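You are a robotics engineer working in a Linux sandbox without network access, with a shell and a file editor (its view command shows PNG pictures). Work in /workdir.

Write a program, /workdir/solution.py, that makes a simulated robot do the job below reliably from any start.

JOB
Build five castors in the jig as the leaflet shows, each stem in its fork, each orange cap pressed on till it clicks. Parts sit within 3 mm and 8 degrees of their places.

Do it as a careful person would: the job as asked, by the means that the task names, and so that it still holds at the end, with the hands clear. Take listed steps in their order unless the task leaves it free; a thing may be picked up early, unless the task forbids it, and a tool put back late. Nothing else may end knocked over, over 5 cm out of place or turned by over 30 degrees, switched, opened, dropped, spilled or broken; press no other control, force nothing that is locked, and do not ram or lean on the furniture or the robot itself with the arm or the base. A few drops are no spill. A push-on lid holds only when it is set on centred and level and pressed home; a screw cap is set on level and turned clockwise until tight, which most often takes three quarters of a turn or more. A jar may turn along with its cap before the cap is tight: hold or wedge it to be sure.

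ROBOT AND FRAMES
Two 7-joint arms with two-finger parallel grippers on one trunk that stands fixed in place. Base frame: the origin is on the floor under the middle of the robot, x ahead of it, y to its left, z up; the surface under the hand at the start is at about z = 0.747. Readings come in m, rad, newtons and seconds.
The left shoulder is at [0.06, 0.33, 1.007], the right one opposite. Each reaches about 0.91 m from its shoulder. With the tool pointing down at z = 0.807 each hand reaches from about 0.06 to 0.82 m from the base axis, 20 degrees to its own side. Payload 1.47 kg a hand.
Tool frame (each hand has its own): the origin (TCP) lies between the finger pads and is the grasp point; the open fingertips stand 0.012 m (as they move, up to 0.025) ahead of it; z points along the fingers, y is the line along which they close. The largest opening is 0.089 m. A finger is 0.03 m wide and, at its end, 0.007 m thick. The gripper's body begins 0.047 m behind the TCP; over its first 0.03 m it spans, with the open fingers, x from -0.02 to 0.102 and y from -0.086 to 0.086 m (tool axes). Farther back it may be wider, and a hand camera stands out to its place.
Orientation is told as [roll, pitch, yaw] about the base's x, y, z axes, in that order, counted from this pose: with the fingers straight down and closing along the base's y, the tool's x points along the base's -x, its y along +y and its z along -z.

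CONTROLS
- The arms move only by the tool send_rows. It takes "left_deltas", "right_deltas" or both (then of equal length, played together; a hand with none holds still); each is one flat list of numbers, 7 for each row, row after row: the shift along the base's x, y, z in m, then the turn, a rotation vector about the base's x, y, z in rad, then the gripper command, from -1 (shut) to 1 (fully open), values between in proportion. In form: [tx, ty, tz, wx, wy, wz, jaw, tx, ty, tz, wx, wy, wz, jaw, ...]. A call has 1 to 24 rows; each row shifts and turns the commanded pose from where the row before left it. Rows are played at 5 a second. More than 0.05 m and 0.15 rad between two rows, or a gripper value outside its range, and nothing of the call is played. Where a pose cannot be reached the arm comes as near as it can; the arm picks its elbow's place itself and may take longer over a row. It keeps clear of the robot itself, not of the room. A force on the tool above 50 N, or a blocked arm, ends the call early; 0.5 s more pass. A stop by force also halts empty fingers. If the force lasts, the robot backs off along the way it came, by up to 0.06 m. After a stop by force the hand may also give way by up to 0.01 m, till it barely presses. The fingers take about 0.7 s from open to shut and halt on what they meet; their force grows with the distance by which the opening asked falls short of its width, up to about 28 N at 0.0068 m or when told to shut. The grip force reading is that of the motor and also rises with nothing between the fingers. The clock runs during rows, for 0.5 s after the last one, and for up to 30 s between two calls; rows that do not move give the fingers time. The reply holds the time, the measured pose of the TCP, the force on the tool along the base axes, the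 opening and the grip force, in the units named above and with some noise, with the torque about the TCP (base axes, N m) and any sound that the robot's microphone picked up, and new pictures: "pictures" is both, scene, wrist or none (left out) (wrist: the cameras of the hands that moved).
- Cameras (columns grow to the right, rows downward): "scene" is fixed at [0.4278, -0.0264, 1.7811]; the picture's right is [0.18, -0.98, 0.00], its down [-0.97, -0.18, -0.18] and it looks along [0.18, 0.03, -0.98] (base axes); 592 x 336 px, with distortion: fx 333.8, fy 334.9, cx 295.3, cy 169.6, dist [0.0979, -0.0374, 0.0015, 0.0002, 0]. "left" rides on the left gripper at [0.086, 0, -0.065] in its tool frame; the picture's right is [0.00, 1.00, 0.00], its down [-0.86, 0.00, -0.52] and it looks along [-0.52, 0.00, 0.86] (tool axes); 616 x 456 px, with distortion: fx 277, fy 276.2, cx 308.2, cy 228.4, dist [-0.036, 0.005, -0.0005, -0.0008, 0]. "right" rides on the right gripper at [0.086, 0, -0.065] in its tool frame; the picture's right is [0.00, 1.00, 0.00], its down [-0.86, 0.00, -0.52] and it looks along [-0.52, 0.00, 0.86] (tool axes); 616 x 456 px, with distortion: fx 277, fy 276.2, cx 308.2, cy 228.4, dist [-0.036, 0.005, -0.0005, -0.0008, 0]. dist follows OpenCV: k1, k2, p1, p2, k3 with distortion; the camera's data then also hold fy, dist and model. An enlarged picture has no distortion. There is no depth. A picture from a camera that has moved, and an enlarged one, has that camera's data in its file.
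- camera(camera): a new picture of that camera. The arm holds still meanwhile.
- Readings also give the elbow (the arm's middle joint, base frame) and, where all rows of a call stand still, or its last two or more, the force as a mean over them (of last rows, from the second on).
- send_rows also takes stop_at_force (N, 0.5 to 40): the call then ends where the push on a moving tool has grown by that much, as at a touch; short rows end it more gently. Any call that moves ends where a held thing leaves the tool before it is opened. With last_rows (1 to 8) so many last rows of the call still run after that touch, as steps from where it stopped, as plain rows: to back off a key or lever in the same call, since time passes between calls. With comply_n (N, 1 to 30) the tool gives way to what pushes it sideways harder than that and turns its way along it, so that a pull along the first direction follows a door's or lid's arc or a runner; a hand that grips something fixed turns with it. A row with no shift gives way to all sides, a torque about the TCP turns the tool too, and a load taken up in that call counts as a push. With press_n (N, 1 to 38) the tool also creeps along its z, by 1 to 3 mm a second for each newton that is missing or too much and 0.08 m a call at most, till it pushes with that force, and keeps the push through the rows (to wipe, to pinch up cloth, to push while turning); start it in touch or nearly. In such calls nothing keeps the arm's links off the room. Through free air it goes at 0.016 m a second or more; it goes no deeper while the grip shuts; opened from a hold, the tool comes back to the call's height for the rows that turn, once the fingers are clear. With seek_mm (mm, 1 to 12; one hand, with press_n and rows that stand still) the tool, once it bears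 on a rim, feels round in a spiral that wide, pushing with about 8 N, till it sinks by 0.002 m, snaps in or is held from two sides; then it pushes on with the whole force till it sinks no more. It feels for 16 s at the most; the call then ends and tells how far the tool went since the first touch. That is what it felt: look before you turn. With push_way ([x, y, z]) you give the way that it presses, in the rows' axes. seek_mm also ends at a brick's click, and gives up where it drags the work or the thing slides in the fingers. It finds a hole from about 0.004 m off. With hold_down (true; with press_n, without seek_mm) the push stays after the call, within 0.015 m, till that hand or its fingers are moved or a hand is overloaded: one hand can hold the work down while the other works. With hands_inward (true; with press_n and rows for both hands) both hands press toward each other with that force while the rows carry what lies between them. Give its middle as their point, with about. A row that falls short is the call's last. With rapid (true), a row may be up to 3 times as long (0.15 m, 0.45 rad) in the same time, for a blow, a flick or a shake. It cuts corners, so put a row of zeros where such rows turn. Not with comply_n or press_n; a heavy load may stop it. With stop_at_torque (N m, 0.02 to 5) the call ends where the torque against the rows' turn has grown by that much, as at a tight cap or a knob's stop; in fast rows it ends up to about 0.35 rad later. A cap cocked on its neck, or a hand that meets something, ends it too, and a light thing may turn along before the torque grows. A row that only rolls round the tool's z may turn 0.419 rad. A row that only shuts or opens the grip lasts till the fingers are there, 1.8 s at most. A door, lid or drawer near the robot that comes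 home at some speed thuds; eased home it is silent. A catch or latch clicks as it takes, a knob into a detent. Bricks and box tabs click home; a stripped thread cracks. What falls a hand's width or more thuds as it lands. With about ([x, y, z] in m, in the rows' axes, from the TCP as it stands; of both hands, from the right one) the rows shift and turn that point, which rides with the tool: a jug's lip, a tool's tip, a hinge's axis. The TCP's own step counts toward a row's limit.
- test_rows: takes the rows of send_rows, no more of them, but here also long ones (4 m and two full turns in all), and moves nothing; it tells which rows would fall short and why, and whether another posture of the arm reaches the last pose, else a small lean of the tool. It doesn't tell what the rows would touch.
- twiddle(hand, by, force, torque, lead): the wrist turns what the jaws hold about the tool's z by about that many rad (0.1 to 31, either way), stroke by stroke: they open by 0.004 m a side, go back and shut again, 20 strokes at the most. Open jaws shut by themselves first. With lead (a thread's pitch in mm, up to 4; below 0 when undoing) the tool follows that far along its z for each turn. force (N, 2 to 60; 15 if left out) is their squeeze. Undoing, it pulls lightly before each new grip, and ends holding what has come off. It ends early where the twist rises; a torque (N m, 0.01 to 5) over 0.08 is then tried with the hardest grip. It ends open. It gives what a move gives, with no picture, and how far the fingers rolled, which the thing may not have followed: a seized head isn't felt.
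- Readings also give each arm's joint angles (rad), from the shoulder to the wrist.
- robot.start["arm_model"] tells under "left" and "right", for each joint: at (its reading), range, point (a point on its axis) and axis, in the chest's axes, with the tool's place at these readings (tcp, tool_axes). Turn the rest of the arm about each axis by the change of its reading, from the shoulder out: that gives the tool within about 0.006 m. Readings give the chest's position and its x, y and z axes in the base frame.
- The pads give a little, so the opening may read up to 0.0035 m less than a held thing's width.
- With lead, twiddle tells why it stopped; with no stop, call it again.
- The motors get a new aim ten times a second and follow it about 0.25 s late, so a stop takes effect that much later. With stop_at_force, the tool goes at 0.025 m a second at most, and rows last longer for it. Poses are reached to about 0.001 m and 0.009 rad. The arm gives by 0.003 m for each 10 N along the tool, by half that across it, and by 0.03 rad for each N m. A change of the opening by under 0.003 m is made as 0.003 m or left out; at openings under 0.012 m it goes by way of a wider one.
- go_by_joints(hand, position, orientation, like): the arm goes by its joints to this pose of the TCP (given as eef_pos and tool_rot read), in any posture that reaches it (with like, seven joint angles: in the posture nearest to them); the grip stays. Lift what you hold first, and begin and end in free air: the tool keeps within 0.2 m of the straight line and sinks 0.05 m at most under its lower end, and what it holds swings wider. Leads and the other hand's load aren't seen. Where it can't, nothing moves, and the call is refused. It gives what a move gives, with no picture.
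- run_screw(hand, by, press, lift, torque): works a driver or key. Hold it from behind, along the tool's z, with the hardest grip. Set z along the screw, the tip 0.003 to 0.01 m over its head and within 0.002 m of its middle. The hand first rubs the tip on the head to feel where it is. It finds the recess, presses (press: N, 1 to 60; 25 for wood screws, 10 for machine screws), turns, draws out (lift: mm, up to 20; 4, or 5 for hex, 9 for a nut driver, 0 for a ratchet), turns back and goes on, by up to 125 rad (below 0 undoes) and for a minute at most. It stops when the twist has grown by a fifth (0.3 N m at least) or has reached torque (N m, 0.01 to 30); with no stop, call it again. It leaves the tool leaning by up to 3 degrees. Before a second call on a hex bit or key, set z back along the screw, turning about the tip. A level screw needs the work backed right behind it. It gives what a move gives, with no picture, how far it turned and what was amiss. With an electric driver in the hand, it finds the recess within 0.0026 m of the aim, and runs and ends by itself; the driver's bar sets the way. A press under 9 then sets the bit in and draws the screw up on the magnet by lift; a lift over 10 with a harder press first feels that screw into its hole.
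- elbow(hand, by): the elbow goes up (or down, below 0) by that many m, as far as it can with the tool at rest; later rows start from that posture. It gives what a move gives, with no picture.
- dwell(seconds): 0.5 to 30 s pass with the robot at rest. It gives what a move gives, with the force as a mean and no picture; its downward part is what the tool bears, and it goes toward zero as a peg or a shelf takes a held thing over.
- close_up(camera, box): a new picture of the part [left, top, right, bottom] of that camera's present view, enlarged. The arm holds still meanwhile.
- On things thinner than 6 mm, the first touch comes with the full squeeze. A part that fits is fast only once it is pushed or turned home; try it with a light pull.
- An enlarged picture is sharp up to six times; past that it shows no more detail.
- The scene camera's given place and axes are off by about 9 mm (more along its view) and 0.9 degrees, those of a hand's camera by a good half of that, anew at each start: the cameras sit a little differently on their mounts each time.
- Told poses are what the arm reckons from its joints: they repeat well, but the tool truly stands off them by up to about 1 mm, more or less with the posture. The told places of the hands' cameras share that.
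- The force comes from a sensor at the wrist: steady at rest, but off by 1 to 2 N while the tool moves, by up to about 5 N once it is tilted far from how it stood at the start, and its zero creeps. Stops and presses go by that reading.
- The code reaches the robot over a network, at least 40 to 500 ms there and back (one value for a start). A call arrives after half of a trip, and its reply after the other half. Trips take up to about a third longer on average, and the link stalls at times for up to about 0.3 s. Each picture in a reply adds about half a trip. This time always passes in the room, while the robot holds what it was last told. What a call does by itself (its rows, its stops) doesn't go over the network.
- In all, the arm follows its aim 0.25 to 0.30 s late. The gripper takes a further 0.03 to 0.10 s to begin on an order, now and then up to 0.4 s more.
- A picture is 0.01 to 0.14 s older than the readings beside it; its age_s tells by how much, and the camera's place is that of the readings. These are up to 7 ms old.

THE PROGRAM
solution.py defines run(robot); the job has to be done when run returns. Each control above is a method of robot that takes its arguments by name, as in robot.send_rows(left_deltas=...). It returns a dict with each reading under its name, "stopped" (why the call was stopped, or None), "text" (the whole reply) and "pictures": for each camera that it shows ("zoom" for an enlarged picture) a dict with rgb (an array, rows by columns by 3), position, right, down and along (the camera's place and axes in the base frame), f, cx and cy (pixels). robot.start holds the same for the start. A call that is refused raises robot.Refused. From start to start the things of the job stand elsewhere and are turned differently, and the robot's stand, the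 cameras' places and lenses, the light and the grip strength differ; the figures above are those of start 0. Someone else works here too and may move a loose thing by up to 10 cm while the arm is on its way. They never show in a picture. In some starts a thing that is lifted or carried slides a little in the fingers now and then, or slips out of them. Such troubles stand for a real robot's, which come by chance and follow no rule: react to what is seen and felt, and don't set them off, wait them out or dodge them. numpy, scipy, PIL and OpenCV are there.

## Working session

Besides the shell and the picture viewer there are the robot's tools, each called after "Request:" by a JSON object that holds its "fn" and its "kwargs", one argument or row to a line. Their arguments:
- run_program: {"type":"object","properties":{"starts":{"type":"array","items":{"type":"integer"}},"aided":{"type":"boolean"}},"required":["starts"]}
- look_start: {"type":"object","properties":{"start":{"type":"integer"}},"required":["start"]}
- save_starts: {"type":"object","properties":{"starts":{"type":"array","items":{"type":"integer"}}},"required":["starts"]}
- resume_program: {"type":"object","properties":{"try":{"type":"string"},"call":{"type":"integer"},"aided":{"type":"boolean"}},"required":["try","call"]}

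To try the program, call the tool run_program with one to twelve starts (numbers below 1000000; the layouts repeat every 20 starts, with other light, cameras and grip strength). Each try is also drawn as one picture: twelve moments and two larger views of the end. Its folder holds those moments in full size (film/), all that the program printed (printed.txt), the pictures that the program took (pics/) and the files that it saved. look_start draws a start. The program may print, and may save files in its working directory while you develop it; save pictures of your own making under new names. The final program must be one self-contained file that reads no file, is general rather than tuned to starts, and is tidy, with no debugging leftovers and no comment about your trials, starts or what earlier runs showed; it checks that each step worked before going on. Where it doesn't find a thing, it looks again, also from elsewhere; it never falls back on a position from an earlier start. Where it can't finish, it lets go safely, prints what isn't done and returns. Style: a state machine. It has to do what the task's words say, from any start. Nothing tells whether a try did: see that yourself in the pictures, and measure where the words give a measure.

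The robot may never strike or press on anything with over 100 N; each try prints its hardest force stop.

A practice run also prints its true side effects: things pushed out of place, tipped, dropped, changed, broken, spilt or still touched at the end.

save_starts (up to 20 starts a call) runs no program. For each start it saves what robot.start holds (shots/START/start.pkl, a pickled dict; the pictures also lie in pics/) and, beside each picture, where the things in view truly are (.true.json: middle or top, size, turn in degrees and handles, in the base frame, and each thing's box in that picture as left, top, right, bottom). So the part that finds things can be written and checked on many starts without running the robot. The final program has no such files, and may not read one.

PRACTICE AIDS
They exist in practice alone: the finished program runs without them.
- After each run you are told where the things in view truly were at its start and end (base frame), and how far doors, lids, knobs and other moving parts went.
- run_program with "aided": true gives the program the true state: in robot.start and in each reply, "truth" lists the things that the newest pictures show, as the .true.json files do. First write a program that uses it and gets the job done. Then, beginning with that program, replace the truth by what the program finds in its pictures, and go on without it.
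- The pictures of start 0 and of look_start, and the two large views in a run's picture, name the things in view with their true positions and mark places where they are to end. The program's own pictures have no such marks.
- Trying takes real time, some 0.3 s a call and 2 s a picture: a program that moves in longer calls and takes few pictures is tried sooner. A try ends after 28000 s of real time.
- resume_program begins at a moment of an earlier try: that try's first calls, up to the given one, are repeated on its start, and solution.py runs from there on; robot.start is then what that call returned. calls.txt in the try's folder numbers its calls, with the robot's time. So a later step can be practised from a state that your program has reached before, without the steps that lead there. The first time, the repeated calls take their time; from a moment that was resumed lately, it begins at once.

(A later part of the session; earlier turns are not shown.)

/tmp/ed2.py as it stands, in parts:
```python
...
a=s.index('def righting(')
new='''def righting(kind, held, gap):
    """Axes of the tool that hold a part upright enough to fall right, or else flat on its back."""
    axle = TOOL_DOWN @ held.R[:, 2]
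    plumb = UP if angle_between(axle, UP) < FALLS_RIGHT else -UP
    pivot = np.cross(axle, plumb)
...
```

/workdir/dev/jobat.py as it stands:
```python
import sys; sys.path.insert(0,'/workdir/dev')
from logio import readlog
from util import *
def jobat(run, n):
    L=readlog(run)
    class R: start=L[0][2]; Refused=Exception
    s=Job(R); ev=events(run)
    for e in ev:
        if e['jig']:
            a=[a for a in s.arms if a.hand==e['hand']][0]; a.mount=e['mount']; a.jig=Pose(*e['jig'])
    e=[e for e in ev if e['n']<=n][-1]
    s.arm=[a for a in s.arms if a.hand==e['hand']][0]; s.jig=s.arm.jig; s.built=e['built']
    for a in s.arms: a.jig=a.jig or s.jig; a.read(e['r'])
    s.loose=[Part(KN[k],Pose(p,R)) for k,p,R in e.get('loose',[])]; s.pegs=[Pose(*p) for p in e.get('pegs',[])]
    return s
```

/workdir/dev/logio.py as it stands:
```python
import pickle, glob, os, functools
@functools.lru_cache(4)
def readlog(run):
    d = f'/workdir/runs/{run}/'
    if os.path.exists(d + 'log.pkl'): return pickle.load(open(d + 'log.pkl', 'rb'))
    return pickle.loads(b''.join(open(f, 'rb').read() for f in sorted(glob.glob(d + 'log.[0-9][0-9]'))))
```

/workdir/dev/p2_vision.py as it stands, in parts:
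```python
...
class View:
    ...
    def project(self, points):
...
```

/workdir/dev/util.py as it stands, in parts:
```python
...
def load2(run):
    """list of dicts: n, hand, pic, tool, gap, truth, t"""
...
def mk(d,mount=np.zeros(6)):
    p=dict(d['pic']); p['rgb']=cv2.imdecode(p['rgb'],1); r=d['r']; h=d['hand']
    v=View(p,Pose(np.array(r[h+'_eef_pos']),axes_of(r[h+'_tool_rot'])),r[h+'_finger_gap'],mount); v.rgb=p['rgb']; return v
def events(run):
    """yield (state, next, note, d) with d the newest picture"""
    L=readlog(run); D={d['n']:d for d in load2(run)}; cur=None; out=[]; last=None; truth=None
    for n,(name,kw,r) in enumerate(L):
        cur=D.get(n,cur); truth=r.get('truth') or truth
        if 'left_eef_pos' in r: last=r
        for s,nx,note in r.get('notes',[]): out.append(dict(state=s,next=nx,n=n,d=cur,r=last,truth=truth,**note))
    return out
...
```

Request:
{"fn": "run_program", "kwargs": {
  "starts": [38,39,40,41,42,43],
  "aided": true
}}

```text
start 38: the program crashed; ended at 896 s after 369 calls; force stops 1, the hardest at 50 N; side effects: none; picture: runs/018_start38/film.png
truly, at the start (base frame, m): axle wheel middle [0.503, 0.164, 0.777], turned -86.0 degrees; castor body middle [0.496, -0.218, 0.767], turned -180.0 degrees; plain wheel middle [0.484, 0.243, 0.756], turned -89.0 degrees; axle wheel middle [0.586, 0.165, 0.777], turned -89.0 degrees; castor body middle [0.576, -0.218, 0.767], turned -180.0 degrees; plain wheel middle [0.577, 0.249, 0.756], turned -86.0 degrees; axle wheel middle [0.656, 0.161, 0.777], turned -85.0 degrees; castor body middle [0.656, -0.218, 0.767], turned -180.0 degrees; plain wheel middle [0.65, 0.245, 0.756], turned -89.0 degrees; axle wheel middle [0.727, 0.167, 0.777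], turned -85.0 degrees; castor body middle [0.736, -0.218, 0.767], turned -180.0 degrees; plain wheel middle [0.728, 0.25, 0.756], turned -90.0 degrees; axle wheel middle [0.808, 0.178, 0.777], turned -91.0 degrees; castor body middle [0.816, -0.218, 0.767], turned -180.0 degrees; plain wheel middle [0.806, 0.25, 0.756], turned -86.0 degrees; axle cap middle [0.499, -0.295, 0.753], turned -76.0 degrees
truly, at the end (base frame, m): axle wheel middle [0.511, 0.183, 0.764], turned 102.0 degrees; castor body middle [0.596, -0.282, 0.764], turned 96.0 degrees; plain wheel middle [0.484, 0.243, 0.756], turned -89.0 degrees; axle wheel middle [0.377, 0.019, 0.769], turned -12.0 degrees; castor body middle [0.527, -0.201, 0.765], turned -13.0 degrees; plain wheel middle [0.577, 0.249, 0.756], turned -86.0 degrees; axle wheel middle [0.656, 0.161, 0.777], turned -85.0 degrees; castor body middle [0.659, -0.217, 0.767], turned -173.0 degrees; plain wheel middle [0.65, 0.245, 0.756], turned -89.0 degrees; axle wheel middle [0.727, 0.167, 0.777], turned -85.0 degrees; castor body middle [0.736, -0.218, 0.767], turned -180.0 degrees; plain wheel middle [0.728, 0.25, 0.756], turned -90.0 degrees; axle wheel middle [0.808, 0.178, 0.777], turned -91.0 degrees; castor body middle [0.816, -0.218, 0.767], turned -180.0 degrees; plain wheel middle [0.806, 0.25, 0.756], turned -86.0 degrees; axle cap middle [0.499, -0.295, 0.753], turned -76.0 degrees
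Traceback (most recent call last):
  File "solution.py", line 1594, in run
    _run(PROXY)
    ~~~~^^^^^^^
  File "solution.py", line 1547, in run
    if drop == DROPS or not mine or not s.plan(mine[0]): break
                                        ~~~~~~^^^^^^^^^
  File "solution.py", line 1225, in plan
    seats = sorted(self.open_seats, key=lambda seat: arm.side * self.jig(RINGS[seat])[1])
  File "solution.py", line 1225, in <lambda>
    seats = sorted(self.open_seats, key=lambda seat: arm.side * self.jig(RINGS[seat])[1])
                                                                         ~~~~~^^^^^^
IndexError: index 5 is out of bounds for axis 0 with size 5

start 39: the program crashed; ended at 1061 s after 401 calls; force stops 1, the hardest at 104 N; side effects: none; picture: runs/018_start39/film.png
truly, at the start (base frame, m): axle wheel middle [0.5, 0.162, 0.777], turned -103.0 degrees; castor body middle [0.496, -0.218, 0.767], turned -180.0 degrees; plain wheel middle [0.483, 0.233, 0.756], turned -89.0 degrees; axle wheel middle [0.575, 0.163, 0.777], turned -90.0 degrees; castor body middle [0.576, -0.218, 0.767], turned -180.0 degrees; plain wheel middle [0.586, 0.238, 0.756], turned -97.0 degrees; axle wheel middle [0.651, 0.157, 0.777], turned -95.0 degrees; castor body middle [0.656, -0.218, 0.767], turned -180.0 degrees; plain wheel middle [0.656, 0.245, 0.756], turned -94.0 degrees; axle wheel middle [0.72, 0.164, 0.777], turned -91.0 degrees; castor body middle [0.736, -0.218, 0.767], turned -180.0 degrees; plain wheel middle [0.739, 0.248, 0.756], turned -91.0 degrees; axle wheel middle [0.804, 0.155, 0.777], turned -89.0 degrees; castor body middle [0.816, -0.218, 0.767], turned -180.0 degrees; plain wheel middle [0.82, 0.239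, 0.756], turned -94.0 degrees; axle cap middle [0.54, -0.292, 0.753], turned -96.0 degrees
truly, at the end (base frame, m): axle wheel middle [0.776, 0.025, 0.765], turned -56.0 degrees; castor body middle [0.359, 0.015, 0.756], turned 82.0 degrees; plain wheel middle [0.483, 0.233, 0.756], turned -89.0 degrees; axle wheel middle [0.57, 0.155, 0.777], turned 40.0 degrees; castor body middle [0.633, 0.194, 0.764], turned -62.0 degrees; plain wheel middle [0.586, 0.238, 0.756], turned -97.0 degrees; axle wheel middle [0.67, 0.152, 0.777], turned -101.0 degrees; castor body middle [0.656, -0.218, 0.767], turned -180.0 degrees; plain wheel middle [0.658, 0.249, 0.756], turned -90.0 degrees; axle wheel middle [0.72, 0.164, 0.777], turned -91.0 degrees; castor body middle [0.736, -0.218, 0.767], turned -180.0 degrees; plain wheel middle [0.739, 0.248, 0.756], turned -91.0 degrees; axle wheel middle [0.804, 0.155, 0.777], turned -89.0 degrees; castor body middle [0.816, -0.218, 0.767], turned -180.0 degrees; plain wheel middle [0.82, 0.239, 0.756], turned -94.0 degrees; axle cap middle [0.511, -0.157, 0.751], turned -157.0 degrees
Traceback (most recent call last):
  File "solution.py", line 1594, in run
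    _run(PROXY)
    ~~~~^^^^^^^
  File "solution.py", line 1547, in run
    if drop == DROPS or not mine or not s.plan(mine[0]): break
                                        ~~~~~~^^^^^^^^^
  File "solution.py", line 1225, in plan
    seats = sorted(self.open_seats, key=lambda seat: arm.side * self.jig(RINGS[seat])[1])
  File "solution.py", line 1225, in <lambda>
    seats = sorted(self.open_seats, key=lambda seat: arm.side * self.jig(RINGS[seat])[1])
                                                                         ~~~~~^^^^^^
IndexError: index 5 is out of bounds for axis 0 with size 5

start 40: the program crashed; ended at 904 s after 387 calls; force stops 1, the hardest at 58 N; side effects: none; picture: runs/018_start40/film.png
truly, at the start (base frame, m): axle wheel middle [0.5, 0.17, 0.777], turned -88.0 degrees; castor body middle [0.496, -0.218, 0.767], turned -180.0 degrees; plain wheel middle [0.501, 0.245, 0.756], turned -96.0 degrees; axle wheel middle [0.58, 0.159, 0.777], turned -102.0 degrees; castor body middle [0.576, -0.218, 0.767], turned -180.0 degrees; plain wheel middle [0.575, 0.243, 0.756], turned -90.0 degrees; axle wheel middle [0.66, 0.175, 0.777], turned -88.0 degrees; castor body middle [0.656, -0.218, 0.767], turned -180.0 degrees; plain wheel middle [0.654, 0.246, 0.756], turned -93.0 degrees; axle wheel middle [0.735, 0.163, 0.777], turned -90.0 degrees; castor body middle [0.736, -0.218, 0.767], turned -180.0 degrees; plain wheel middle [0.727, 0.248, 0.756], turned -84.0 degrees; axle wheel middle [0.815, 0.163, 0.777], turned -90.0 degrees; castor body middle [0.816, -0.218, 0.767], turned -180.0 degrees; plain wheel middle [0.802, 0.243, 0.756], turned -91.0 degrees; axle cap middle [0.515, -0.302, 0.753], turned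 -94.0 degrees
truly, at the end (base frame, m): axle wheel middle [0.477, 0.219, 0.777], turned -35.0 degrees; castor body middle [0.371, -0.005, 0.756], turned 71.0 degrees; plain wheel middle [0.51, 0.258, 0.756], turned -102.0 degrees; axle wheel middle [0.58, 0.159, 0.777], turned -102.0 degrees; castor body middle [0.376, 0.2, 0.756], turned 110.0 degrees; plain wheel middle [0.575, 0.243, 0.756], turned -90.0 degrees; axle wheel middle [0.66, 0.175, 0.777], turned -88.0 degrees; castor body middle [0.656, -0.218, 0.767], turned -180.0 degrees; plain wheel middle [0.654, 0.246, 0.756], turned -93.0 degrees; axle wheel middle [0.735, 0.163, 0.777], turned -90.0 degrees; castor body middle [0.736, -0.218, 0.767], turned -180.0 degrees; plain wheel middle [0.727, 0.248, 0.756], turned -84.0 degrees; axle wheel middle [0.815, 0.163, 0.777], turned -90.0 degrees; castor body middle [0.816, -0.218, 0.767], turned -180.0 degrees; plain wheel middle [0.802, 0.243, 0.756], turned -91.0 degrees; axle cap middle [0.515, -0.302, 0.753], turned -94.0 degrees
Traceback (most recent call last):
  File "solution.py", line 1594, in run
    _run(PROXY)
    ~~~~^^^^^^^
  File "solution.py", line 1547, in run
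    if drop == DROPS or not mine or not s.plan(mine[0]): break
                                        ~~~~~~^^^^^^^^^
  File "solution.py", line 1225, in plan
    seats = sorted(self.open_seats, key=lambda seat: arm.side * self.jig(RINGS[seat])[1])
  File "solution.py", line 1225, in <lambda>
    seats = sorted(self.open_seats, key=lambda seat: arm.side * self.jig(RINGS[seat])[1])
                                                                         ~~~~~^^^^^^
IndexError: index 5 is out of bounds for axis 0 with size 5

start 41: the program ran to its end; ended at 1059 s after 402 calls; force stops 0; side effects: cs axle1 is still touched; picture: runs/018_start41/film.png
truly, at the start (base frame, m): axle wheel middle [0.489, 0.158, 0.777], turned -90.0 degrees; castor body middle [0.496, -0.218, 0.767], turned -180.0 degrees; plain wheel middle [0.491, 0.234, 0.756], turned -86.0 degrees; axle wheel middle [0.566, 0.164, 0.777], turned -82.0 degrees; castor body middle [0.576, -0.218, 0.767], turned -180.0 degrees; plain wheel middle [0.564, 0.251, 0.756], turned -89.0 degrees; axle wheel middle [0.64, 0.175, 0.777], turned -85.0 degrees; castor body middle [0.656, -0.218, 0.767], turned -180.0 degrees; plain wheel middle [0.663, 0.25, 0.756], turned -92.0 degrees; axle wheel middle [0.739, 0.164, 0.777], turned -91.0 degrees; castor body middle [0.736, -0.218, 0.767], turned -180.0 degrees; plain wheel middle [0.745, 0.249, 0.756], turned -82.0 degrees; axle wheel middle [0.813, 0.164, 0.777], turned -85.0 degrees; castor body middle [0.816, -0.218, 0.767], turned -180.0 degrees; plain wheel middle [0.815, 0.243, 0.756], turned -90.0 degrees; axle cap middle [0.513, -0.292, 0.753], turned -92.0 degrees
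truly, at the end (base frame, m):

start 42: the program ran to its end; ended at 1226 s after 450 calls; force stops 0; side effects: none; picture: runs/018_start42/film.png
truly, at the start (base frame, m): axle wheel middle [0.492, 0.17, 0.777], turned -87.0 degrees; castor body middle [0.496, -0.218, 0.767], turned -180.0 degrees; plain wheel middle [0.506, 0.252, 0.756], turned -97.0 degrees; axle wheel middle [0.564, 0.152, 0.777], turned -90.0 degrees; castor body middle [0.576, -0.218, 0.767], turned -180.0 degrees; plain wheel middle [0.583, 0.237, 0.756], turned -108.0 degrees; axle wheel middle [0.643, 0.16, 0.777], turned -78.0 degrees; castor body middle [0.656, -0.218, 0.767], turned -180.0 degrees; plain wheel middle [0.655, 0.243, 0.756], turned -90.0 degrees; axle wheel middle [0.739, 0.17, 0.777], turned -96.0 degrees; castor body middle [0.736, -0.218, 0.767], turned -180.0 degrees; plain wheel middle [0.725, 0.242, 0.756], turned -93.0 degrees; axle wheel middle [0.815, 0.163, 0.777], turned -90.0 degrees; castor body middle [0.816, -0.218, 0.767], turned -180.0 degrees; plain wheel middle [0.823, 0.252, 0.756], turned -90.0 degrees; axle cap middle [0.521, -0.304, 0.753], turned -97.0 degrees
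truly, at the end (base frame, m):

start 43: the program ran to its end; ended at 943 s after 416 calls; force stops 0; side effects: none; picture: runs/018_start43/film.png
truly, at the start (base frame, m): axle wheel middle [0.505, 0.162, 0.777], turned -97.0 degrees; castor body middle [0.496, -0.218, 0.767], turned -180.0 degrees; plain wheel middle [0.491, 0.245, 0.756], turned -83.0 degrees; axle wheel middle [0.584, 0.172, 0.777], turned -97.0 degrees; castor body middle [0.576, -0.218, 0.767], turned -180.0 degrees; plain wheel middle [0.579, 0.248, 0.756], turned -89.0 degrees; axle wheel middle [0.666, 0.166, 0.777], turned -82.0 degrees; castor body middle [0.656, -0.218, 0.767], turned -180.0 degrees; plain wheel middle [0.665, 0.246, 0.756], turned -92.0 degrees; axle wheel middle [0.74, 0.155, 0.777], turned -94.0 degrees; castor body middle [0.736, -0.218, 0.767], turned -180.0 degrees; plain wheel middle [0.737, 0.238, 0.756], turned -81.0 degrees; axle wheel middle [0.811, 0.173, 0.777], turned -92.0 degrees; castor body middle [0.816, -0.218, 0.767], turned -180.0 degrees; plain wheel middle [0.818, 0.252, 0.756], turned -95.0 degrees; axle cap middle [0.54, -0.303, 0.753], turned -89.0 degrees
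truly, at the end (base frame, m): axle wheel middle [0.36, -0.063, 0.769], turned -102.0 degrees; castor body middle [0.36, 0.108, 0.756], turned 58.0 degrees; plain wheel middle [0.398, 0.048, 0.748], turned 21.0 degrees; axle wheel middle [0.591, 0.177, 0.777], turned -97.0 degrees; castor body middle [0.551, -0.214, 0.765], turned -113.0 degrees; plain wheel middle [0.579, 0.248, 0.756], turned -89.0 degrees; axle wheel middle [0.666, 0.166, 0.777], turned -82.0 degrees; castor body middle [0.661, -0.218, 0.767], turned -169.0 degrees; plain wheel middle [0.665, 0.246, 0.756], turned -92.0 degrees; axle wheel middle [0.74, 0.155, 0.777], turned -94.0 degrees; castor body middle [0.736, -0.218, 0.767], turned -180.0 degrees; plain wheel middle [0.737, 0.238, 0.756], turned -81.0 degrees; axle wheel middle [0.811, 0.173, 0.777], turned -92.0 degrees; castor body middle [0.816, -0.218, 0.767], turned -180.0 degrees; plain wheel middle [0.818, 0.252, 0.756], turned -95.0 degrees; axle cap middle [0.545, -0.163, 0.751], turned -80.0 degrees
```

```bash
cd /workdir; for s in 38 39; do echo "#### $s"; cut -c1-170 runs/018_start$s/out.txt | grep -v '^  File\|^    [ ~a-z]'; done
```

```text
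#### 38
jig ('r', [547.2, -19.4, 753.0]) ('l', [547.4, -18.6, 752.0]) 5555
==== cap
   #41 Rc2 s0.97 t20 z1.4 CHOOSE
DROP cap #52 [520 -69 854]
cap: it slipped out of the fingers
  search #55 5554 [514 -97] [ 506 -104]
  inspect #64 [514 -97] c[512 -98 760] t26 s0.85 |  
   #69 Rc2 l0.28 s0.85 t22 z3.1 CHOOSE
   #73 Rc2 l0.22 s0.87 t25 z4.6 CHOOSE
   #79 t172.9 stopped in row 1 (right hand): the force on the tool passed its limit at 50 N (the readings are from after the stop); the commanded pose is now the measured
  => RECOVERED #77 Rc2 l0.34 s0.87 t25 z4.4 t174
DROP cap #84 [505  -2 860]
cap: it slipped out of the fingers
  search #87 5554 [515 -96] [505 -19]
  inspect #96 [515 -96] c[516 -96 760] t25 s0.83 |  
   #101 Rc2 l0.28 s0.89 t39 z2.4 CHOOSE
   #106 Rc2 l0.50 s0.88 t22 z3.9 CHOOSE
   #110 Rc2 l0.28 s1.00 t27 z3.5 CHOOSE
   #114 Rc2 l0.28 s0.80 t40 z2.9 CHOOSE
  => FAILED #114 Rc2 l0.28 s0.80 t40 z2.9 t0
==== axle wheel
DROP axle wheel #126 [570 172 883]
axle wheel: it slipped out of the fingers
  search #129 5555 [574 176] [624 170] [560 212]
  => RECOVERED #133 La0 s0.87 t284
DROP axle wheel #140 [504  66 883]
axle wheel: it slipped out of the fingers
  search #143 4565 [640 120] [505  66]
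  inspect #152 [640 120] a[598 162 756] t0 s0.87 | axle wh[511 183 764] t118 
  inspect #162 [505  66] a[506 160 772] t152 s0.34 | axle wh[511 183 764] t118 
  search #165 4565 [599 118]
  inspect #174 [599 118] a[595 159 776] t112 s0.45 | axle wh[511 183 764] t118 
  search #177 4565 [457 -16]
  inspect #186 [457 -16] a[513 -14 759] t145 s0.39 | axle wh[511 183 764] t118 
  search #189 4565
  => FAILED #133 La0 s0.87 t0
DROP axle wheel #200 [534 175 877]
axle wheel: it slipped out of the fingers
  search #203 4565 [538 175]
  => RECOVERED #207 La0 s0.87 t468
axle wheel: laid down, to be taken anew
==== body
DROP body #227 [ 598 -208  860]
body: it slipped out of the fingers
  search #230 4465 [ 548 -196] [ 568 -232]
  inspect #239 [ 548 -196] b[ 534 -186  768] t47 s0.69 | axle wh[511 183 764] t118 castor [ 527 -206  772] t48 
  => RECOVERED #243 Rb2 l0.42 s0.73 t48 z-0.7 t553
DROP body #250 [ 479 -239  864]
body: it slipped out of the fingers
  search #253 4465 [ 595 -283]
  inspect #262 [ 595 -283] b[ 576 -277  771] t144 s0.46 | axle wh[511 183 764] t118 castor [ 596 -275  767] t172 castor [ 582 -217  767] t11 
  search #265 4465
  search #267 4465 [ 579 -232]
  inspect #276 [ 579 -232] b[ 576 -276  769] t6 s0.52 | axle wh[511 183 764] t118 castor [ 596 -275  767] t172 castor [ 582 -217  767] t11 
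  search #279 4465 [461 -30]
  inspect #288 [461 -30] b[ 498 -105  758] t35 s0.43 | axle wh[511 183 764] t118 castor [ 596 -275  767] t172 castor [ 582 -217  767] t11 
  => FAILED #243 Rb2 l0.42 s0.73 t48 z-0.7 t0
DROP body #300 [ 545 -225  865]
body: it slipped out of the fingers
  search #303 4365 [ 529 -185] [ 581 -283]
  inspect #312 [ 529 -185] b[ 532 -181  763] t153 s0.78 | axle wh[511 183 764] t118 castor [ 596 -282  764] t165 castor [ 527 -201  765] t155 
body: something is in the way
   #317 Rb2 l2.76 w11 s0.79 t154 z-5.3 grip failed #318
  search #320 4365 [ 530 -185] [ 580 -281]
  inspect #329 [ 530 -185] b[ 532 -181  763] t154 s0.77 | axle wh[511 183 764] t118 castor [ 596 -282  764] t165 castor [ 527 -201  765] t155 
body: something is in the way
   #334 Rb2 l2.76 w11 s0.81 t154 z-5.3 grip failed #335
  search #337 4365 [ 530 -185] [ 580 -281]
  inspect #346 [ 530 -185] b[ 532 -181  763] t154 s0.79 | axle wh[511 183 764] t118 castor [ 596 -282  764] t165 castor [ 527 -201  765] t155 
body: something is in the way
   #351 Rb2 l2.76 w11 s0.81 t153 z-5.3 grip failed #352
  search #354 4365 [ 530 -185] [ 580 -283]
  inspect #363 [ 530 -185] b[ 532 -181  763] t153 s0.79 | axle wh[511 183 764] t118 castor [ 596 -282  764] t165 castor [ 527 -201  765] t155 
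body: something is in the way
   #368 Rb2 l2.76 w11 s0.83 t157 z-5.9 grip failed #369
  => FAILED #368 Rb2 l2.76 w11 s0.83 t157 z-5.9 t896
==== plain wheel
Traceback (most recent call last):
IndexError: index 5 is out of bounds for axis 0 with size 5

#### 39
jig ('r', [548.0, -19.1, 753.0]) ('l', [547.2, -18.5, 752.0]) 5555
==== cap
DROP cap #48 [ 514 -145  853]
cap: it slipped out of the fingers
  search #51 5554 [ 511 -157] [ 505 -104]
  inspect #60 [ 511 -157] c[ 511 -155  752] t91 s0.80 | axle ca[ 511 -157  751] t90 
  no plan c[ 511 -155  752] t91 s0.80
  => FAILED #41 Rc2 s0.72 t0
DROP cap #72 [ 444 -214  854]
cap: it slipped out of the fingers
  search #75 5554 [ 370 -236]
  inspect #83 [ 370 -236] c[ 365 -234  747] t24 s0.92 | axle ca[ 511 -157  751] t90 
   #87 Rc2 l0.42 s0.97 t21 z-8.1 CHOOSE
   #93 t213.8 stopped in row 1 (right hand): the force on the tool passed its limit at 104 N (the readings are from after the stop); the commanded pose is now the measure
  => RECOVERED #91 Rc2 l0.42 s0.95 t20 z-9.1 t215
DROP cap #98 [511 -98 860]
cap: it slipped out of the fingers
  search #101 5554 [ 381 -232] [ 505 -104]
  inspect #109 [ 381 -232] c[ 374 -239  747] t25 s0.88 | axle ca[ 511 -157  751] t90 
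   #114 Rc2 l0.28 s0.94 t29 z-11.0 CHOOSE
   #118 Rc2 l0.28 s0.88 t31 z-10.9 CHOOSE
cap: it is not between the fingers
   #123 Rc2 l0.50 s0.98 t22 z-8.0 grip failed #126
  search #128 5555
   #132 Rc2 s0.95 t17 z-10.1 CHOOSE
  => FAILED #132 Rc2 s0.95 t17 z-10.1 t0
==== axle wheel
DROP axle wheel #144 [505 -12 881]
axle wheel: it slipped out of the fingers
  search #147 4555 [493  90] [505 -19]
  inspect #156 [493  90] a[491  86 765] t0 s0.89 | axle ca[ 511 -157  751] t90 
  => RECOVERED #161 La0 s0.88 t0 z9.4 t382
DROP axle wheel #168 [652 162 880]
axle wheel: it slipped out of the fingers
  search #171 4555 [622 175]
  inspect #180 [622 175] a[621 174 766] t30 s0.93 | axle wh[612 178 785] t30 axle ca[ 511 -157  751] t90 
  => RECOVERED #185 La0 s0.87 t29 z10.0 t445
DROP axle wheel #192 [549  26 882]
axle wheel: it slipped out of the fingers
  search #195 4555
  search #197 4555 [637 118] [ 727 -172]
  inspect #206 [637 118] a[653 158 756] t0 s0.92 | axle wh[776  25 765] t90 axle ca[ 511 -157  751] t90 
  inspect #217 [ 727 -172] a[ 737 -202  779] t174 s0.38 | axle wh[776  25 765] t90 axle ca[ 511 -157  751] t90 
  search #220 4555 [461 -29]
  inspect #229 [461 -29] a[515 -24 757] t140 s0.33 | axle wh[776  25 765] t90 axle ca[ 511 -157  751] t90 
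  search #233 4555
  => FAILED #185 La0 s0.87 t29 z10.0 t0
==== body
DROP body #245 [597 -77 857]
body: it slipped out of the fingers
  search #248 4455 [757  13] [651 -89] [ 669 -175] [610 -61]
  inspect #258 [757  13] b[760  17 757] t109 s0.29 | axle wh[776  25 765] t90 castor [ 644 -104  779] t76 axle ca[ 511 -157  751] t90 
  inspect #268 [651 -89] b[647 -84 777] t76 s0.85 | axle wh[776  25 765] t90 castor [ 644 -104  779] t76 axle ca[ 511 -157  751] t90 
   #273 Rb2 l1.08 w11 s0.90 t76 z8.9 hand over #277 PUT_DOWN
body: laid down, to be taken anew
   #291 t749.2 right hand out of reach, approached as far as the arm can: row 6 (row 6: joint 6, 7 at its end (1 is at the shoulder); short by 0.001 m and 0.07 rad)
  inspect #292 [378  23] b[380  14 751] t13 s0.81 | axle wh[776  25 765] t90 castor [359  15 756] t15 axle ca[ 511 -157  751] t90 
   #298 Lb0 l0.08 s0.85 t14 z-16.1 CHOOSE
   #301 t791.1 right hand out of reach, approached as far as the arm can: row 16 (row 16: joint 6, 7 at its end (1 is at the shoulder); short by 0.01 m and 0.105 rad)
   #303 t792.9 right hand out of reach, approached as far as the arm can: row 2 (row 2: joint 6, 7 at its end (1 is at the shoulder); short by 0.013 m and 0.105 rad)
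body: the hand did not get there
   #305 Rb2 l0.08 s0.85 t14 z-17.0 CHOOSE
  search #307 4455 [377  12]
  inspect #316 [377  12] b[379  14 751] t14 s0.84 | axle wh[776  25 765] t90 castor [359  15 756] t15 axle ca[ 511 -157  751] t90 
   #320 Rb2 l0.08 s0.97 t14 z-17.2 CHOOSE
  => FAILED #320 Rb2 l0.08 s0.97 t14 z-17.2 t0
   #331 t867.4 heard: thud
DROP body #332 [ 518 -221  858]
body: it slipped out of the fingers
  search #335 4455 [ 498 -227]
  inspect #344 [ 498 -227] b[ 498 -223  769] t123 s0.77 | axle wh[776  25 765] t90 castor [359  15 756] t15 castor [ 492 -242  774] t123 axle ca[ 511 -157  751] t90 
   REFUSED go_by_joints it found no way there; nothing moved
   #349 Rb2 l2.18 w11 s0.76 t123 z1.4 hand over #369 CARRY
  => RECOVERED #349 Rb2 l2.18 w11 s0.76 t123 z1.4 t964
DROP body #372 [583 185 922]
body: it slipped out of the fingers
  search #375 5455 [645 209] [743  25]
  inspect #384 [645 209] b[651 204 759] t164 s0.59 | axle wh[776  25 765] t90 castor [359  15 756] t15 castor [633 194 764] t165 axle ca[ 511 -157  751] t90 
  inspect #394 [743  25] b[774  -1 856] t82 s0.21 | axle wh[776  25 765] t90 castor [359  15 756] t15 castor [633 194 764] t165 axle ca[ 511 -157  751] t90 
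  search #397 5455
  search #399 4465
  search #401 4465
  => FAILED #349 Rb2 l2.18 w11 s0.76 t123 z1.4 t0
==== plain wheel
Traceback (most recent call last):
IndexError: index 5 is out of bounds for axis 0 with size 5
```

```bash
cd /workdir; for s in 40 41 42 43; do echo "#### $s"; sed 's/ | axle.*//; s/ | castor.*//; s/ | plain.*//; s/(1 is at the shoulder)//; s/(the readings.*//; s/approached as far as the arm can//' runs/018_start$s/out.txt | cut -c1-130 | grep -v '^  File\|^    [ ~a-z]\|slipped out\|^  search.*[0-9]$'; done
```

```text
#### 40
jig ('r', [547.1, -20.9, 753.0]) ('l', [547.9, -19.4, 752.6]) 5455
==== cap
   #41 Rc2 s0.88 t22 z0.4 CHOOSE
   #45 Rc2 s0.85 t17 z-0.7 CHOOSE
   #49 Rc2 s0.88 t19 z0.2 CHOOSE
==== axle wheel
DROP axle wheel #61 [543 114 878]
  search #64 5455 [553 146]
  => RECOVERED #68 La0 s0.94 t134
DROP axle wheel #75 [510 -51 883]
  search #78 4455 [528 -51] [506 -19]
  inspect #87 [528 -51] a[525 -51 765] t12 s0.88
  => RECOVERED #94 Ra2 s0.79 t11 z7.4 t193
DROP axle wheel #101 [513 -91 883]
  search #104 4455 [ 491 -241] [ 379 -159] [ 583 -169] [ 506 -104]
  inspect #113 [ 491 -241] a[ 506 -215  760] t89 s0.38
  inspect #122 [ 379 -159] a[ 352 -159  766] t117 s0.82
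   REFUSED go_by_joints it found no way there; nothing moved
   #147 t302.7 left hand out of reach, : row 10 (row 10: joint 6 at its end ; short by 0.0 m and 0.087 rad)
   #148 t303.5 left hand out of reach, : row 1 (row 1: joint 5, 6 at its end ; short by 0.001 m and 0.105 rad)
   #127 Ra2 l2.07 w50 s0.87 t117 z8.6 hand over #148 CARRY
  => RECOVERED #127 Ra2 l2.07 w50 s0.87 t117 z8.6 t303
   #149 t304.6 left hand out of reach, : row 2 (row 2: joint 5, 6 at its end ; short by 0.002 m and 0.105 rad)
   #150 t305.4 left hand out of reach, : row 1 (row 1: joint 5, 6 at its end ; short by 0.006 m and 0.105 rad)
   #151 t306.6 heard: thud
   #152 t307.4 left hand out of reach, : row 1 (row 1: joint 5, 6 at its end ; short by 0.007 m and 0.0 rad)
axle wheel: laid down, to be taken anew
==== body
   #153 t308.3 left hand out of reach, : row 1 (row 1: joint 5, 6 at its end ; short by 0.028 m and 0.0 rad)
   #154 t309.1 left hand out of reach, : row 1 (row 1: joint 5, 6 at its end ; short by 0.011 m and 0.105 rad)
   #165 t332.6 heard: thud
DROP body #166 [ 504 -112 1020]
  search #169 5355 [432  46] [ 626 -206] [498 -14] [ 568 -234] [ 506 -104]
   #170 t343.5 stopped in row 7 (left hand): the force on the tool passed its limit at 58 N 
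  inspect #178 [432  46] b[499 -14 870] t76 s0.21
  inspect #188 [ 626 -206] b[ 665 -205  767] t156 s0.48
  inspect #198 [498 -14] b[505 -11 772] t85 s0.38
  inspect #208 [ 568 -234] b[ 584 -206  765] t140 s0.45
  inspect #218 [ 506 -104] b[ 574 -199  768] t38 s0.74
  search #221 5355 [542  40]
   #226 t512.3 right hand out of reach, : row 24 (row 24: the arm would meet the other arm; short by 0.003 m and 0.105 rad)
   #227 t513.1 right hand out of reach, : row 1 (row 1: the arm would meet the other arm; short by 0.003 m and 0.105 rad)
   #229 t514.3 right hand out of reach, : row 2 (row 2: the arm would meet the other arm; short by 0.002 m and 0.105 rad)
  inspect #230 [542  40] b[504  64 767] t11 s0.42
  search #232 5355 [ 727 -206]
   #233 t530.4 right hand out of reach, : row 6 (row 6: the arm is stretched; short by 0.007 m and 0.0 rad)
  inspect #241 [ 727 -206] b[ 734 -199  767] t17 s0.72
body: it is not between the fingers
   #246 Rb2 l0.16 s0.81 t20 z-0.1 grip failed #251
   #252 t583.8 right hand out of reach, : row 15 (row 15: the arm is stretched; short by 0.003 m and 0.105 rad)
  search #253 5455 [ 649 -233] [ 575 -233] [ 729 -233] [ 821 -231] [ 757 -223] [ 607 -221]
   #256 t591.8 right hand out of reach, : row 2 (row 2: the arm is stretched; short by 0.009 m and 0.0 rad)
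body: the hand did not get there
   #258 Rb2 s0.81 CHOOSE
   #259 t598.6 right hand out of reach, : row 16 (row 16: the arm is stretched; short by 0.018 m and 0.07 rad)
  search #260 5355 [ 649 -235] [ 741 -205] [ 815 -233] [ 607 -223]
  inspect #269 [ 649 -235] b[ 655 -199  767] t25 s0.63
   #271 t634.1 right hand out of reach, : row 5 (row 5: the arm is stretched; short by 0.006 m and 0.035 rad)
   #276 t645.4 right hand out of reach, : row 6 (row 6: the arm is stretched; short by 0.007 m and 0.052 rad)
  inspect #279 [ 741 -205] b[ 734 -199  767] t14 s0.72
   #285 t671.0 right hand out of reach, : row 3 (row 3: the arm is stretched; short by 0.002 m and 0.052 rad)
body: something is in the way
   #284 Rb2 s0.87 grip failed #287
   #288 t680.7 right hand out of reach, : row 13 (row 13: the arm is stretched; short by 0.006 m and 0.105 rad)
  search #289 5455 [ 648 -233] [ 574 -231] [ 730 -233] [ 822 -231]
   #292 t687.7 right hand out of reach, : row 2 (row 2: the arm is stretched; short by 0.009 m and 0.0 rad)
body: the hand did not get there
   #294 Rb2 s0.87 CHOOSE
  => FAILED #294 Rb2 s0.87 t690
   #305 t713.3 heard: thud
DROP body #306 [ 540  -62 1023]
  search #309 5255 [ 602 -116] [434  50] [504  -4]
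  inspect #318 [ 602 -116] b[ 605 -114  764] t163 s0.86
   REFUSED go_by_joints it found no way there; nothing moved
   #323 Rb2 l2.79 w11 s0.86 t162 z-6.5 hand over #345 CARRY
  => RECOVERED #323 Rb2 l2.79 w11 s0.86 t162 z-6.5 t810
   #347 t813.7 heard: thud
DROP body #348 [ 493   63 1023]
  search #351 5265 [413  61] [377 183] [506  66]
  inspect #360 [413  61] b[408  60 750] t164 s0.88
   REFUSED go_by_joints it found no way there; nothing moved
   #386 t902.1 heard: thud | stopped in row 13 (right hand): the held thing left the tool; the commanded pose is now the measured 
   #365 Lb0 l2.87 w11 s0.83 t162 z-16.6 hand over #386 CARRY
  => RECOVERED #365 Lb0 l2.87 w11 s0.83 t162 z-16.6 t902
==== plain wheel
Traceback (most recent call last):
IndexError: index 5 is out of bounds for axis 0 with size 5

#### 41
jig ('r', [546.4, -19.8, 753.1]) ('l', [546.9, -19.6, 752.4]) 5555
==== cap
DROP cap #48 [ 702 -229  855]
  no plan c[ 658 -243  754] t0 s0.83
  => FAILED #41 Rc2 s0.69 t0
   #55 Rc2 s0.97 t21 z0.6 CHOOSE
==== axle wheel
   #66 t158.6 left hand out of reach, : row 2 (row 2: the arm is stretched; short by 0.007 m and 0.0 rad)
DROP axle wheel #67 [581 -10 881]
  search #70 4555 [631 -18] [610  23]
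  inspect #79 [631 -18] a[630 -21 765] t0 s0.89
  => RECOVERED #85 Ra2 s0.89 t0 z8.7 t216
DROP axle wheel #92 [534 -85 883]
  search #95 4555 [509 -93] [ 485 -245] [ 589 -169] [ 505 -105]
  inspect #104 [509 -93] a[509 -93 766] t15 s0.86
  => RECOVERED #109 Ra2 s0.88 t14 z8.9 t277
DROP axle wheel #116 [ 483 -177  882]
  search #119 4555 [ 489 -233]
  inspect #128 [ 489 -233] a[ 503 -213  764] t96 s0.43
  search #131 4555 [ 567 -232]
  inspect #140 [ 567 -232] a[ 595 -219  763] t71 s0.36
  search #145 4555 [ 509 -176]
  inspect #154 [ 509 -176] a[ 497 -202  777] t144 s0.39
  => FAILED #109 Ra2 s0.88 t14 z8.9 t0
==== body
DROP body #166 [ 584 -221  864]
  search #169 4455 [ 424 -195] [ 578 -231] [ 652 -231] [ 478 -207]
  inspect #178 [ 424 -195] b[ 454 -201  758] t180 s0.87
   #182 Rb2 l3.11 w11 s0.83 t180 z-10.4 hand over #201 CARRY
  => RECOVERED #182 Rb2 l3.11 w11 s0.83 t180 z-10.4 t512
DROP body #204 [627 194 922]
  search #207 4455 [583 114]
  inspect #216 [583 114] b[578 112 763] t127 s0.87
body: something is in the way
   #221 Lb0 l2.04 w11 s0.87 t127 z-5.1 grip failed #222
  search #224 4455 [581 112]
  inspect #233 [581 112] b[577 112 762] t127 s0.86
body: something is in the way
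   #238 Lb0 l2.04 w11 s0.89 t127 z-5.0 grip failed #239
  search #241 4455 [583 110]
  inspect #250 [583 110] b[578 112 763] t126 s0.85
body: something is in the way
   #255 Lb0 l2.04 w11 s0.87 t127 z-5.5 grip failed #256
  search #258 4455 [584 110]
  inspect #267 [584 110] b[578 112 762] t127 s0.85
body: something is in the way
   #272 Lb0 l2.04 w11 s0.87 t127 z-5.0 grip failed #273
  => FAILED #272 Lb0 l2.04 w11 s0.87 t127 z-5.0 t732
DROP body #285 [602 -25 858]
  search #288 4355 [570  17] [594 103] [610 -62]
  inspect #297 [570  17] b[568  15 765] t20 s0.80
   #303 Lb0 l0.35 w11 s0.91 t19 z-2.6 hand over #307 PUT_DOWN
body: laid down, to be taken anew
  inspect #320 [376 -59] b[380 -61 751] t14 s0.82
   #331 t892.0 stopped in row 3 (right hand): the held thing left the tool; the commanded pose is now the measured one
  => RECOVERED #327 Rb2 l0.16 s0.82 t14 z-16.5 t892
==== plain wheel
DROP plain wheel #345 [572  92 855]
  search #348 4455 [582 110]
  => RECOVERED #352 Lp0 s0.94 t946
DROP plain wheel #359 [507  48 856]
  search #362 4455 [427 -36] [585 106] [505  65]
  => RECOVERED #366 Lp0 s0.90 t0 z4.0 t973
DROP plain wheel #373 [535 -37 851]
  search #376 4445 [575  -5] [423 -63] [591 105] [ 643 -173] [505 -20]
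  inspect #385 [575  -5] p[574  -4 763] t8 s0.89
  => RECOVERED #391 Rp2 l0.16 s0.85 t8 z6.2 t1034
plain wheel: laid down, to be taken anew
Not done: castor 1 lacks its axle wheel, body, plain wheel, cap
Not done: castor 2 lacks its axle wheel, body, plain wheel, cap
Not done: castor 3 lacks its axle wheel, body, plain wheel, cap
Not done: castor 4 lacks its axle wheel, body, plain wheel, cap
Not done: castor 5 lacks its axle wheel, body, plain wheel, cap
#### 42
jig ('r', [547.0, -20.1, 752.9]) ('l', [547.0, -19.7, 752.3]) 5555
==== cap
DROP cap #48 [611 -60 853]
  search #51 5554 [617 -50] [610 -62]
  inspect #60 [617 -50] c[617 -50 758] t179 s0.99
   #67 t177.9 stopped in row 1 (right hand): the held thing left the tool; the commanded pose is now the measured one
cap: it is not between the fingers
   #65 Rc2 l3.06 w22 s1.00 t179 z3.5 grip failed #68
  search #70 5554 [613 -48] [610 -62]
  inspect #79 [613 -48] c[613 -48 758] t179 s1.00
   REFUSED go_by_joints it found no way there; nothing moved
   #84 Rc2 l3.14 w22 s1.00 t179 z3.5 hand over #103 PUT_DOWN
cap: laid down, to be taken anew
  inspect #116 [377  20] c[377  20 746] t179 s1.00
   #122 Lc0 l3.14 w22 s1.00 t179 z-8.5 hand over #140 PUT_DOWN
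cap: laid down, to be taken anew
  inspect #153 [377 -61] c[378 -61 745] t180 s1.00
   #159 Rc2 l3.14 w22 s1.00 t180 z-8.5 hand over #177 PUT_DOWN
cap: laid down, to be taken anew
  => FAILED #159 Rc2 l3.14 w22 s1.00 t180 z-8.5 t506
   #185 Rc2 s0.92 t24 z1.0 CHOOSE
   #189 Rc2 s0.99 t21 z0.4 CHOOSE
==== axle wheel
DROP axle wheel #201 [543 161 882]
  search #204 5554 [545 171]
  => RECOVERED #208 La0 s0.92 t571
DROP axle wheel #215 [570 179 883]
  search #218 4554 [532 209]
  inspect #227 [532 209] a[582 237 756] t180 s0.90
  search #232 4554 [836 179] [620 239] [604 129]
  inspect #243 [836 179] a[815 163 756] t0 s0.91
  inspect #253 [620 239] a[655 243 756] t180 s0.90
  inspect #263 [604 129] a[643 160 756] t0 s0.93
  => FAILED #208 La0 s0.92 t0
   #276 t762.3 heard: thud
DROP axle wheel #277 [538 106 883]
  search #280 4554 [502 190] [630 124]
  => RECOVERED #284 La0 s0.94 t786
axle wheel: laid down, to be taken anew
==== body
body: it is not where it was
   #297 Rb2 s0.29 CHOOSE
DROP body #308 [ 587 -130  864]
  search #311 4354 [ 545 -168] [ 593 -166]
  inspect #320 [ 545 -168] b[ 519 -181  759] t11 s0.62
  => RECOVERED #324 Rb2 l0.08 s0.62 t14 z-6.3 t887
DROP body #331 [505  75 862]
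  search #334 4354 [383 179] [487 119] [513 121] [413  17] [505  65]
  inspect #343 [383 179] b[379 193 740] t9 s0.43
  inspect #353 [487 119] b[503 140 757] t0 s0.79
  => RECOVERED #358 Lb0 l0.28 s0.87 t0 z-10.4 t997
body: laid down, to be taken anew
==== plain wheel
DROP plain wheel #377 [505 120 855]
  search #380 4444 [379 182] [447 137] [409  19] [627 124]
  inspect #388 [379 182] p[372 188 748] t0 s0.88
  => RECOVERED #393 Lp0 s0.87 t0 z-8.0 t1087
DROP plain wheel #400 [563 183 856]
  search #403 5444 [449 139] [617 241] [563 227]
  inspect #412 [449 139] p[447 141 753] t13 s0.92
  => RECOVERED #417 Lp0 s0.93 t12 z-3.3 t1147
DROP plain wheel #424 [552 179 861]
  search #427 5444 [416 171]
  inspect #436 [416 171] p[409 173 748] t0 s0.88
  => RECOVERED #441 Lp0 s0.93 t0 z-8.0 t1208
plain wheel: laid down, to be taken anew
Not done: castor 1 lacks its axle wheel, body, plain wheel, cap
Not done: castor 2 lacks its axle wheel, body, plain wheel, cap
Not done: castor 3 lacks its axle wheel, body, plain wheel, cap
Not done: castor 4 lacks its axle wheel, body, plain wheel, cap
Not done: castor 5 lacks its axle wheel, body, plain wheel, cap
#### 43
jig ('r', [547.1, -18.5, 752.7]) ('l', [546.5, -19.8, 752.7]) 5555
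==== cap
DROP cap #48 [ 525 -146  853]
  search #51 5555 [ 505 -105]
   #55 Rc2 s0.68 t23 z0.3 CHOOSE
   #59 Rc2 l0.16 s0.93 t54 z-1.9 CHOOSE
cap: something is in the way
   #63 Rc2 l0.28 s1.00 t55 z-1.8 grip failed #64
  search #66 5554 [ 545 -162]
  inspect #75 [ 545 -162] c[ 545 -162  751] t125 s1.00
cap: something is in the way
   #80 Rc2 l2.32 w22 s1.00 t125 z-3.5 grip failed #81
  => FAILED #80 Rc2 l2.32 w22 s1.00 t125 z-3.5 t178
DROP cap #92 [ 652 -241  853]
  search #95 5554 [ 548 -165]
cap: something is in the way
   #99 Rc2 s0.99 t0 z-8.0 grip failed #100
cap: something is in the way
   #106 Rc2 s0.99 t0 z-8.0 grip failed #107
cap: something is in the way
   #113 Rc2 s0.97 t0 z-8.0 grip failed #114
cap: something is in the way
   #120 Rc2 s0.97 t0 z-8.0 grip failed #121
  => FAILED #120 Rc2 s0.97 t0 z-8.0 t271
cap: it is not between the fingers
   #125 Rc2 s0.73 grip failed #128
==== axle wheel
DROP axle wheel #140 [508 201 882]
  search #143 5552 [496 209]
  => RECOVERED #147 La0 s0.87 t323
DROP axle wheel #154 [560  94 880]
  search #157 4552 [554 166]
  inspect #166 [554 166] a[550 161 765] t24 s0.90
  => RECOVERED #171 La0 s0.88 t22 z7.6 t383
DROP axle wheel #178 [506  -5 883]
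  search #181 4552 [456 -15] [504 -20]
  inspect #190 [456 -15] a[460 -14 759] t30 s0.86
  => RECOVERED #196 Ra2 s0.88 t29 z1.7 t440
axle wheel: laid down, to be taken anew
==== body
DROP body #216 [ 523 -149  861]
  search #219 5552 [ 569 -231] [ 535 -165] [ 505 -105]
body: it is not where it was
   #223 Rb2 s0.53 CHOOSE
  search #225 5452 [ 509 -174] [ 569 -232] [ 605 -198]
  inspect #234 [ 509 -174] b[ 508 -168  759] t30 s0.79
body: something is in the way
   #239 Rb2 l0.42 s0.81 t30 z-9.2 grip failed #240
  search #242 5452 [ 508 -174] [ 568 -230] [ 606 -198]
  inspect #251 [ 508 -174] b[ 508 -168  759] t30 s0.77
body: something is in the way
   #256 Rb2 l0.42 s0.82 t30 z-9.5 grip failed #257
  search #259 5453 [ 508 -174] [ 570 -234] [ 606 -198]
  inspect #268 [ 508 -174] b[ 508 -168  759] t30 s0.78
body: something is in the way
   #273 Rb2 l0.42 s0.83 t30 z-9.5 grip failed #274
  => FAILED #273 Rb2 l0.42 s0.83 t30 z-9.5 t641
DROP body #285 [ 648 -223  857]
  search #288 5355 [ 526 -183] [ 578 -233] [ 656 -231]
  inspect #297 [ 526 -183] b[ 508 -168  759] t30 s0.79
  => RECOVERED #302 Rb2 l0.42 s0.75 t30 z-8.9 t714
DROP body #309 [504 -49 868]
  search #312 5356 [439 -61] [ 559 -157] [359 -67] [504 -20]
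  inspect #321 [439 -61] b[418 -47 751] t164 s0.83
   REFUSED go_by_joints it found no way there; nothing moved
   REFUSED go_by_joints it found no way there; nothing moved
   #326 Rb2 l2.62 w11 s0.80 t164 z-16.0 hand over #347 CARRY
  => RECOVERED #326 Rb2 l2.62 w11 s0.80 t164 z-16.0 t804
body: laid down, to be taken anew
==== plain wheel
   #361 t831.7 heard: thud
DROP plain wheel #362 [550 134 857]
  search #365 5456 [390 130]
  => RECOVERED #369 Lp0 s0.89 t854
DROP plain wheel #376 [608  26 850]
  search #379 5456 [609  23]
  => RECOVERED #383 Lp0 s0.86 t0 z4.0 t879
DROP plain wheel #390 [563 143 853]
  search #393 6446 [595 121]
  inspect #402 [595 121] p[573 104 761] t0 s0.81
  => RECOVERED #409 Lp0 s0.76 t935
   #414 t937.5 stopped in row 7 (left hand): the held thing left the tool; the commanded pose is now the measured one
Not done: castor 1 lacks its axle wheel, body, plain wheel, cap
Not done: castor 2 lacks its axle wheel, body, plain wheel, cap
Not done: castor 3 lacks its axle wheel, body, plain wheel, cap
Not done: castor 4 lacks its axle wheel, body, plain wheel, cap
Not done: castor 5 lacks its axle wheel, body, plain wheel, cap
```

```bash
cd /workdir/dev; cat > t25.py <<'EOF'
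from jobat import *
from PIL import Image
rows=[]
for run,ns in (('018_start38',(39,41,58,60,62,64)),('018_start42',(54,56,58,60,63,65)),('018_start39',(54,56,58,60,89,91)),('018_start43',(69,71,73,75,97,99))):
    D={d['n']:d for d in load2(run)}; ev=events(run); ims=[]
    for n in ns:
        e=[e for e in ev if e['n']>=n and e['state'] in('inspect','approach')][0]
        d=D[n] if n in D else D[min(k for k in D if k>n)]
        v=mk(d,e['mount']); c=v.project(e['pose'][0]); k=4.5; half=26
        M=np.array([[k,0,k*(half-c[0])],[0,k,k*(half-c[1])]],float)
        ims.append(cv2.warpAffine(v.rgb,M,(int(2*half*k),)*2,flags=cv2.INTER_CUBIC))
    rows.append(np.hstack(ims))
Image.fromarray(np.vstack(rows)).save('/tmp/a.png')
EOF
OMP_NUM_THREADS=1 python3 t25.py
```

```text
(no output)
```

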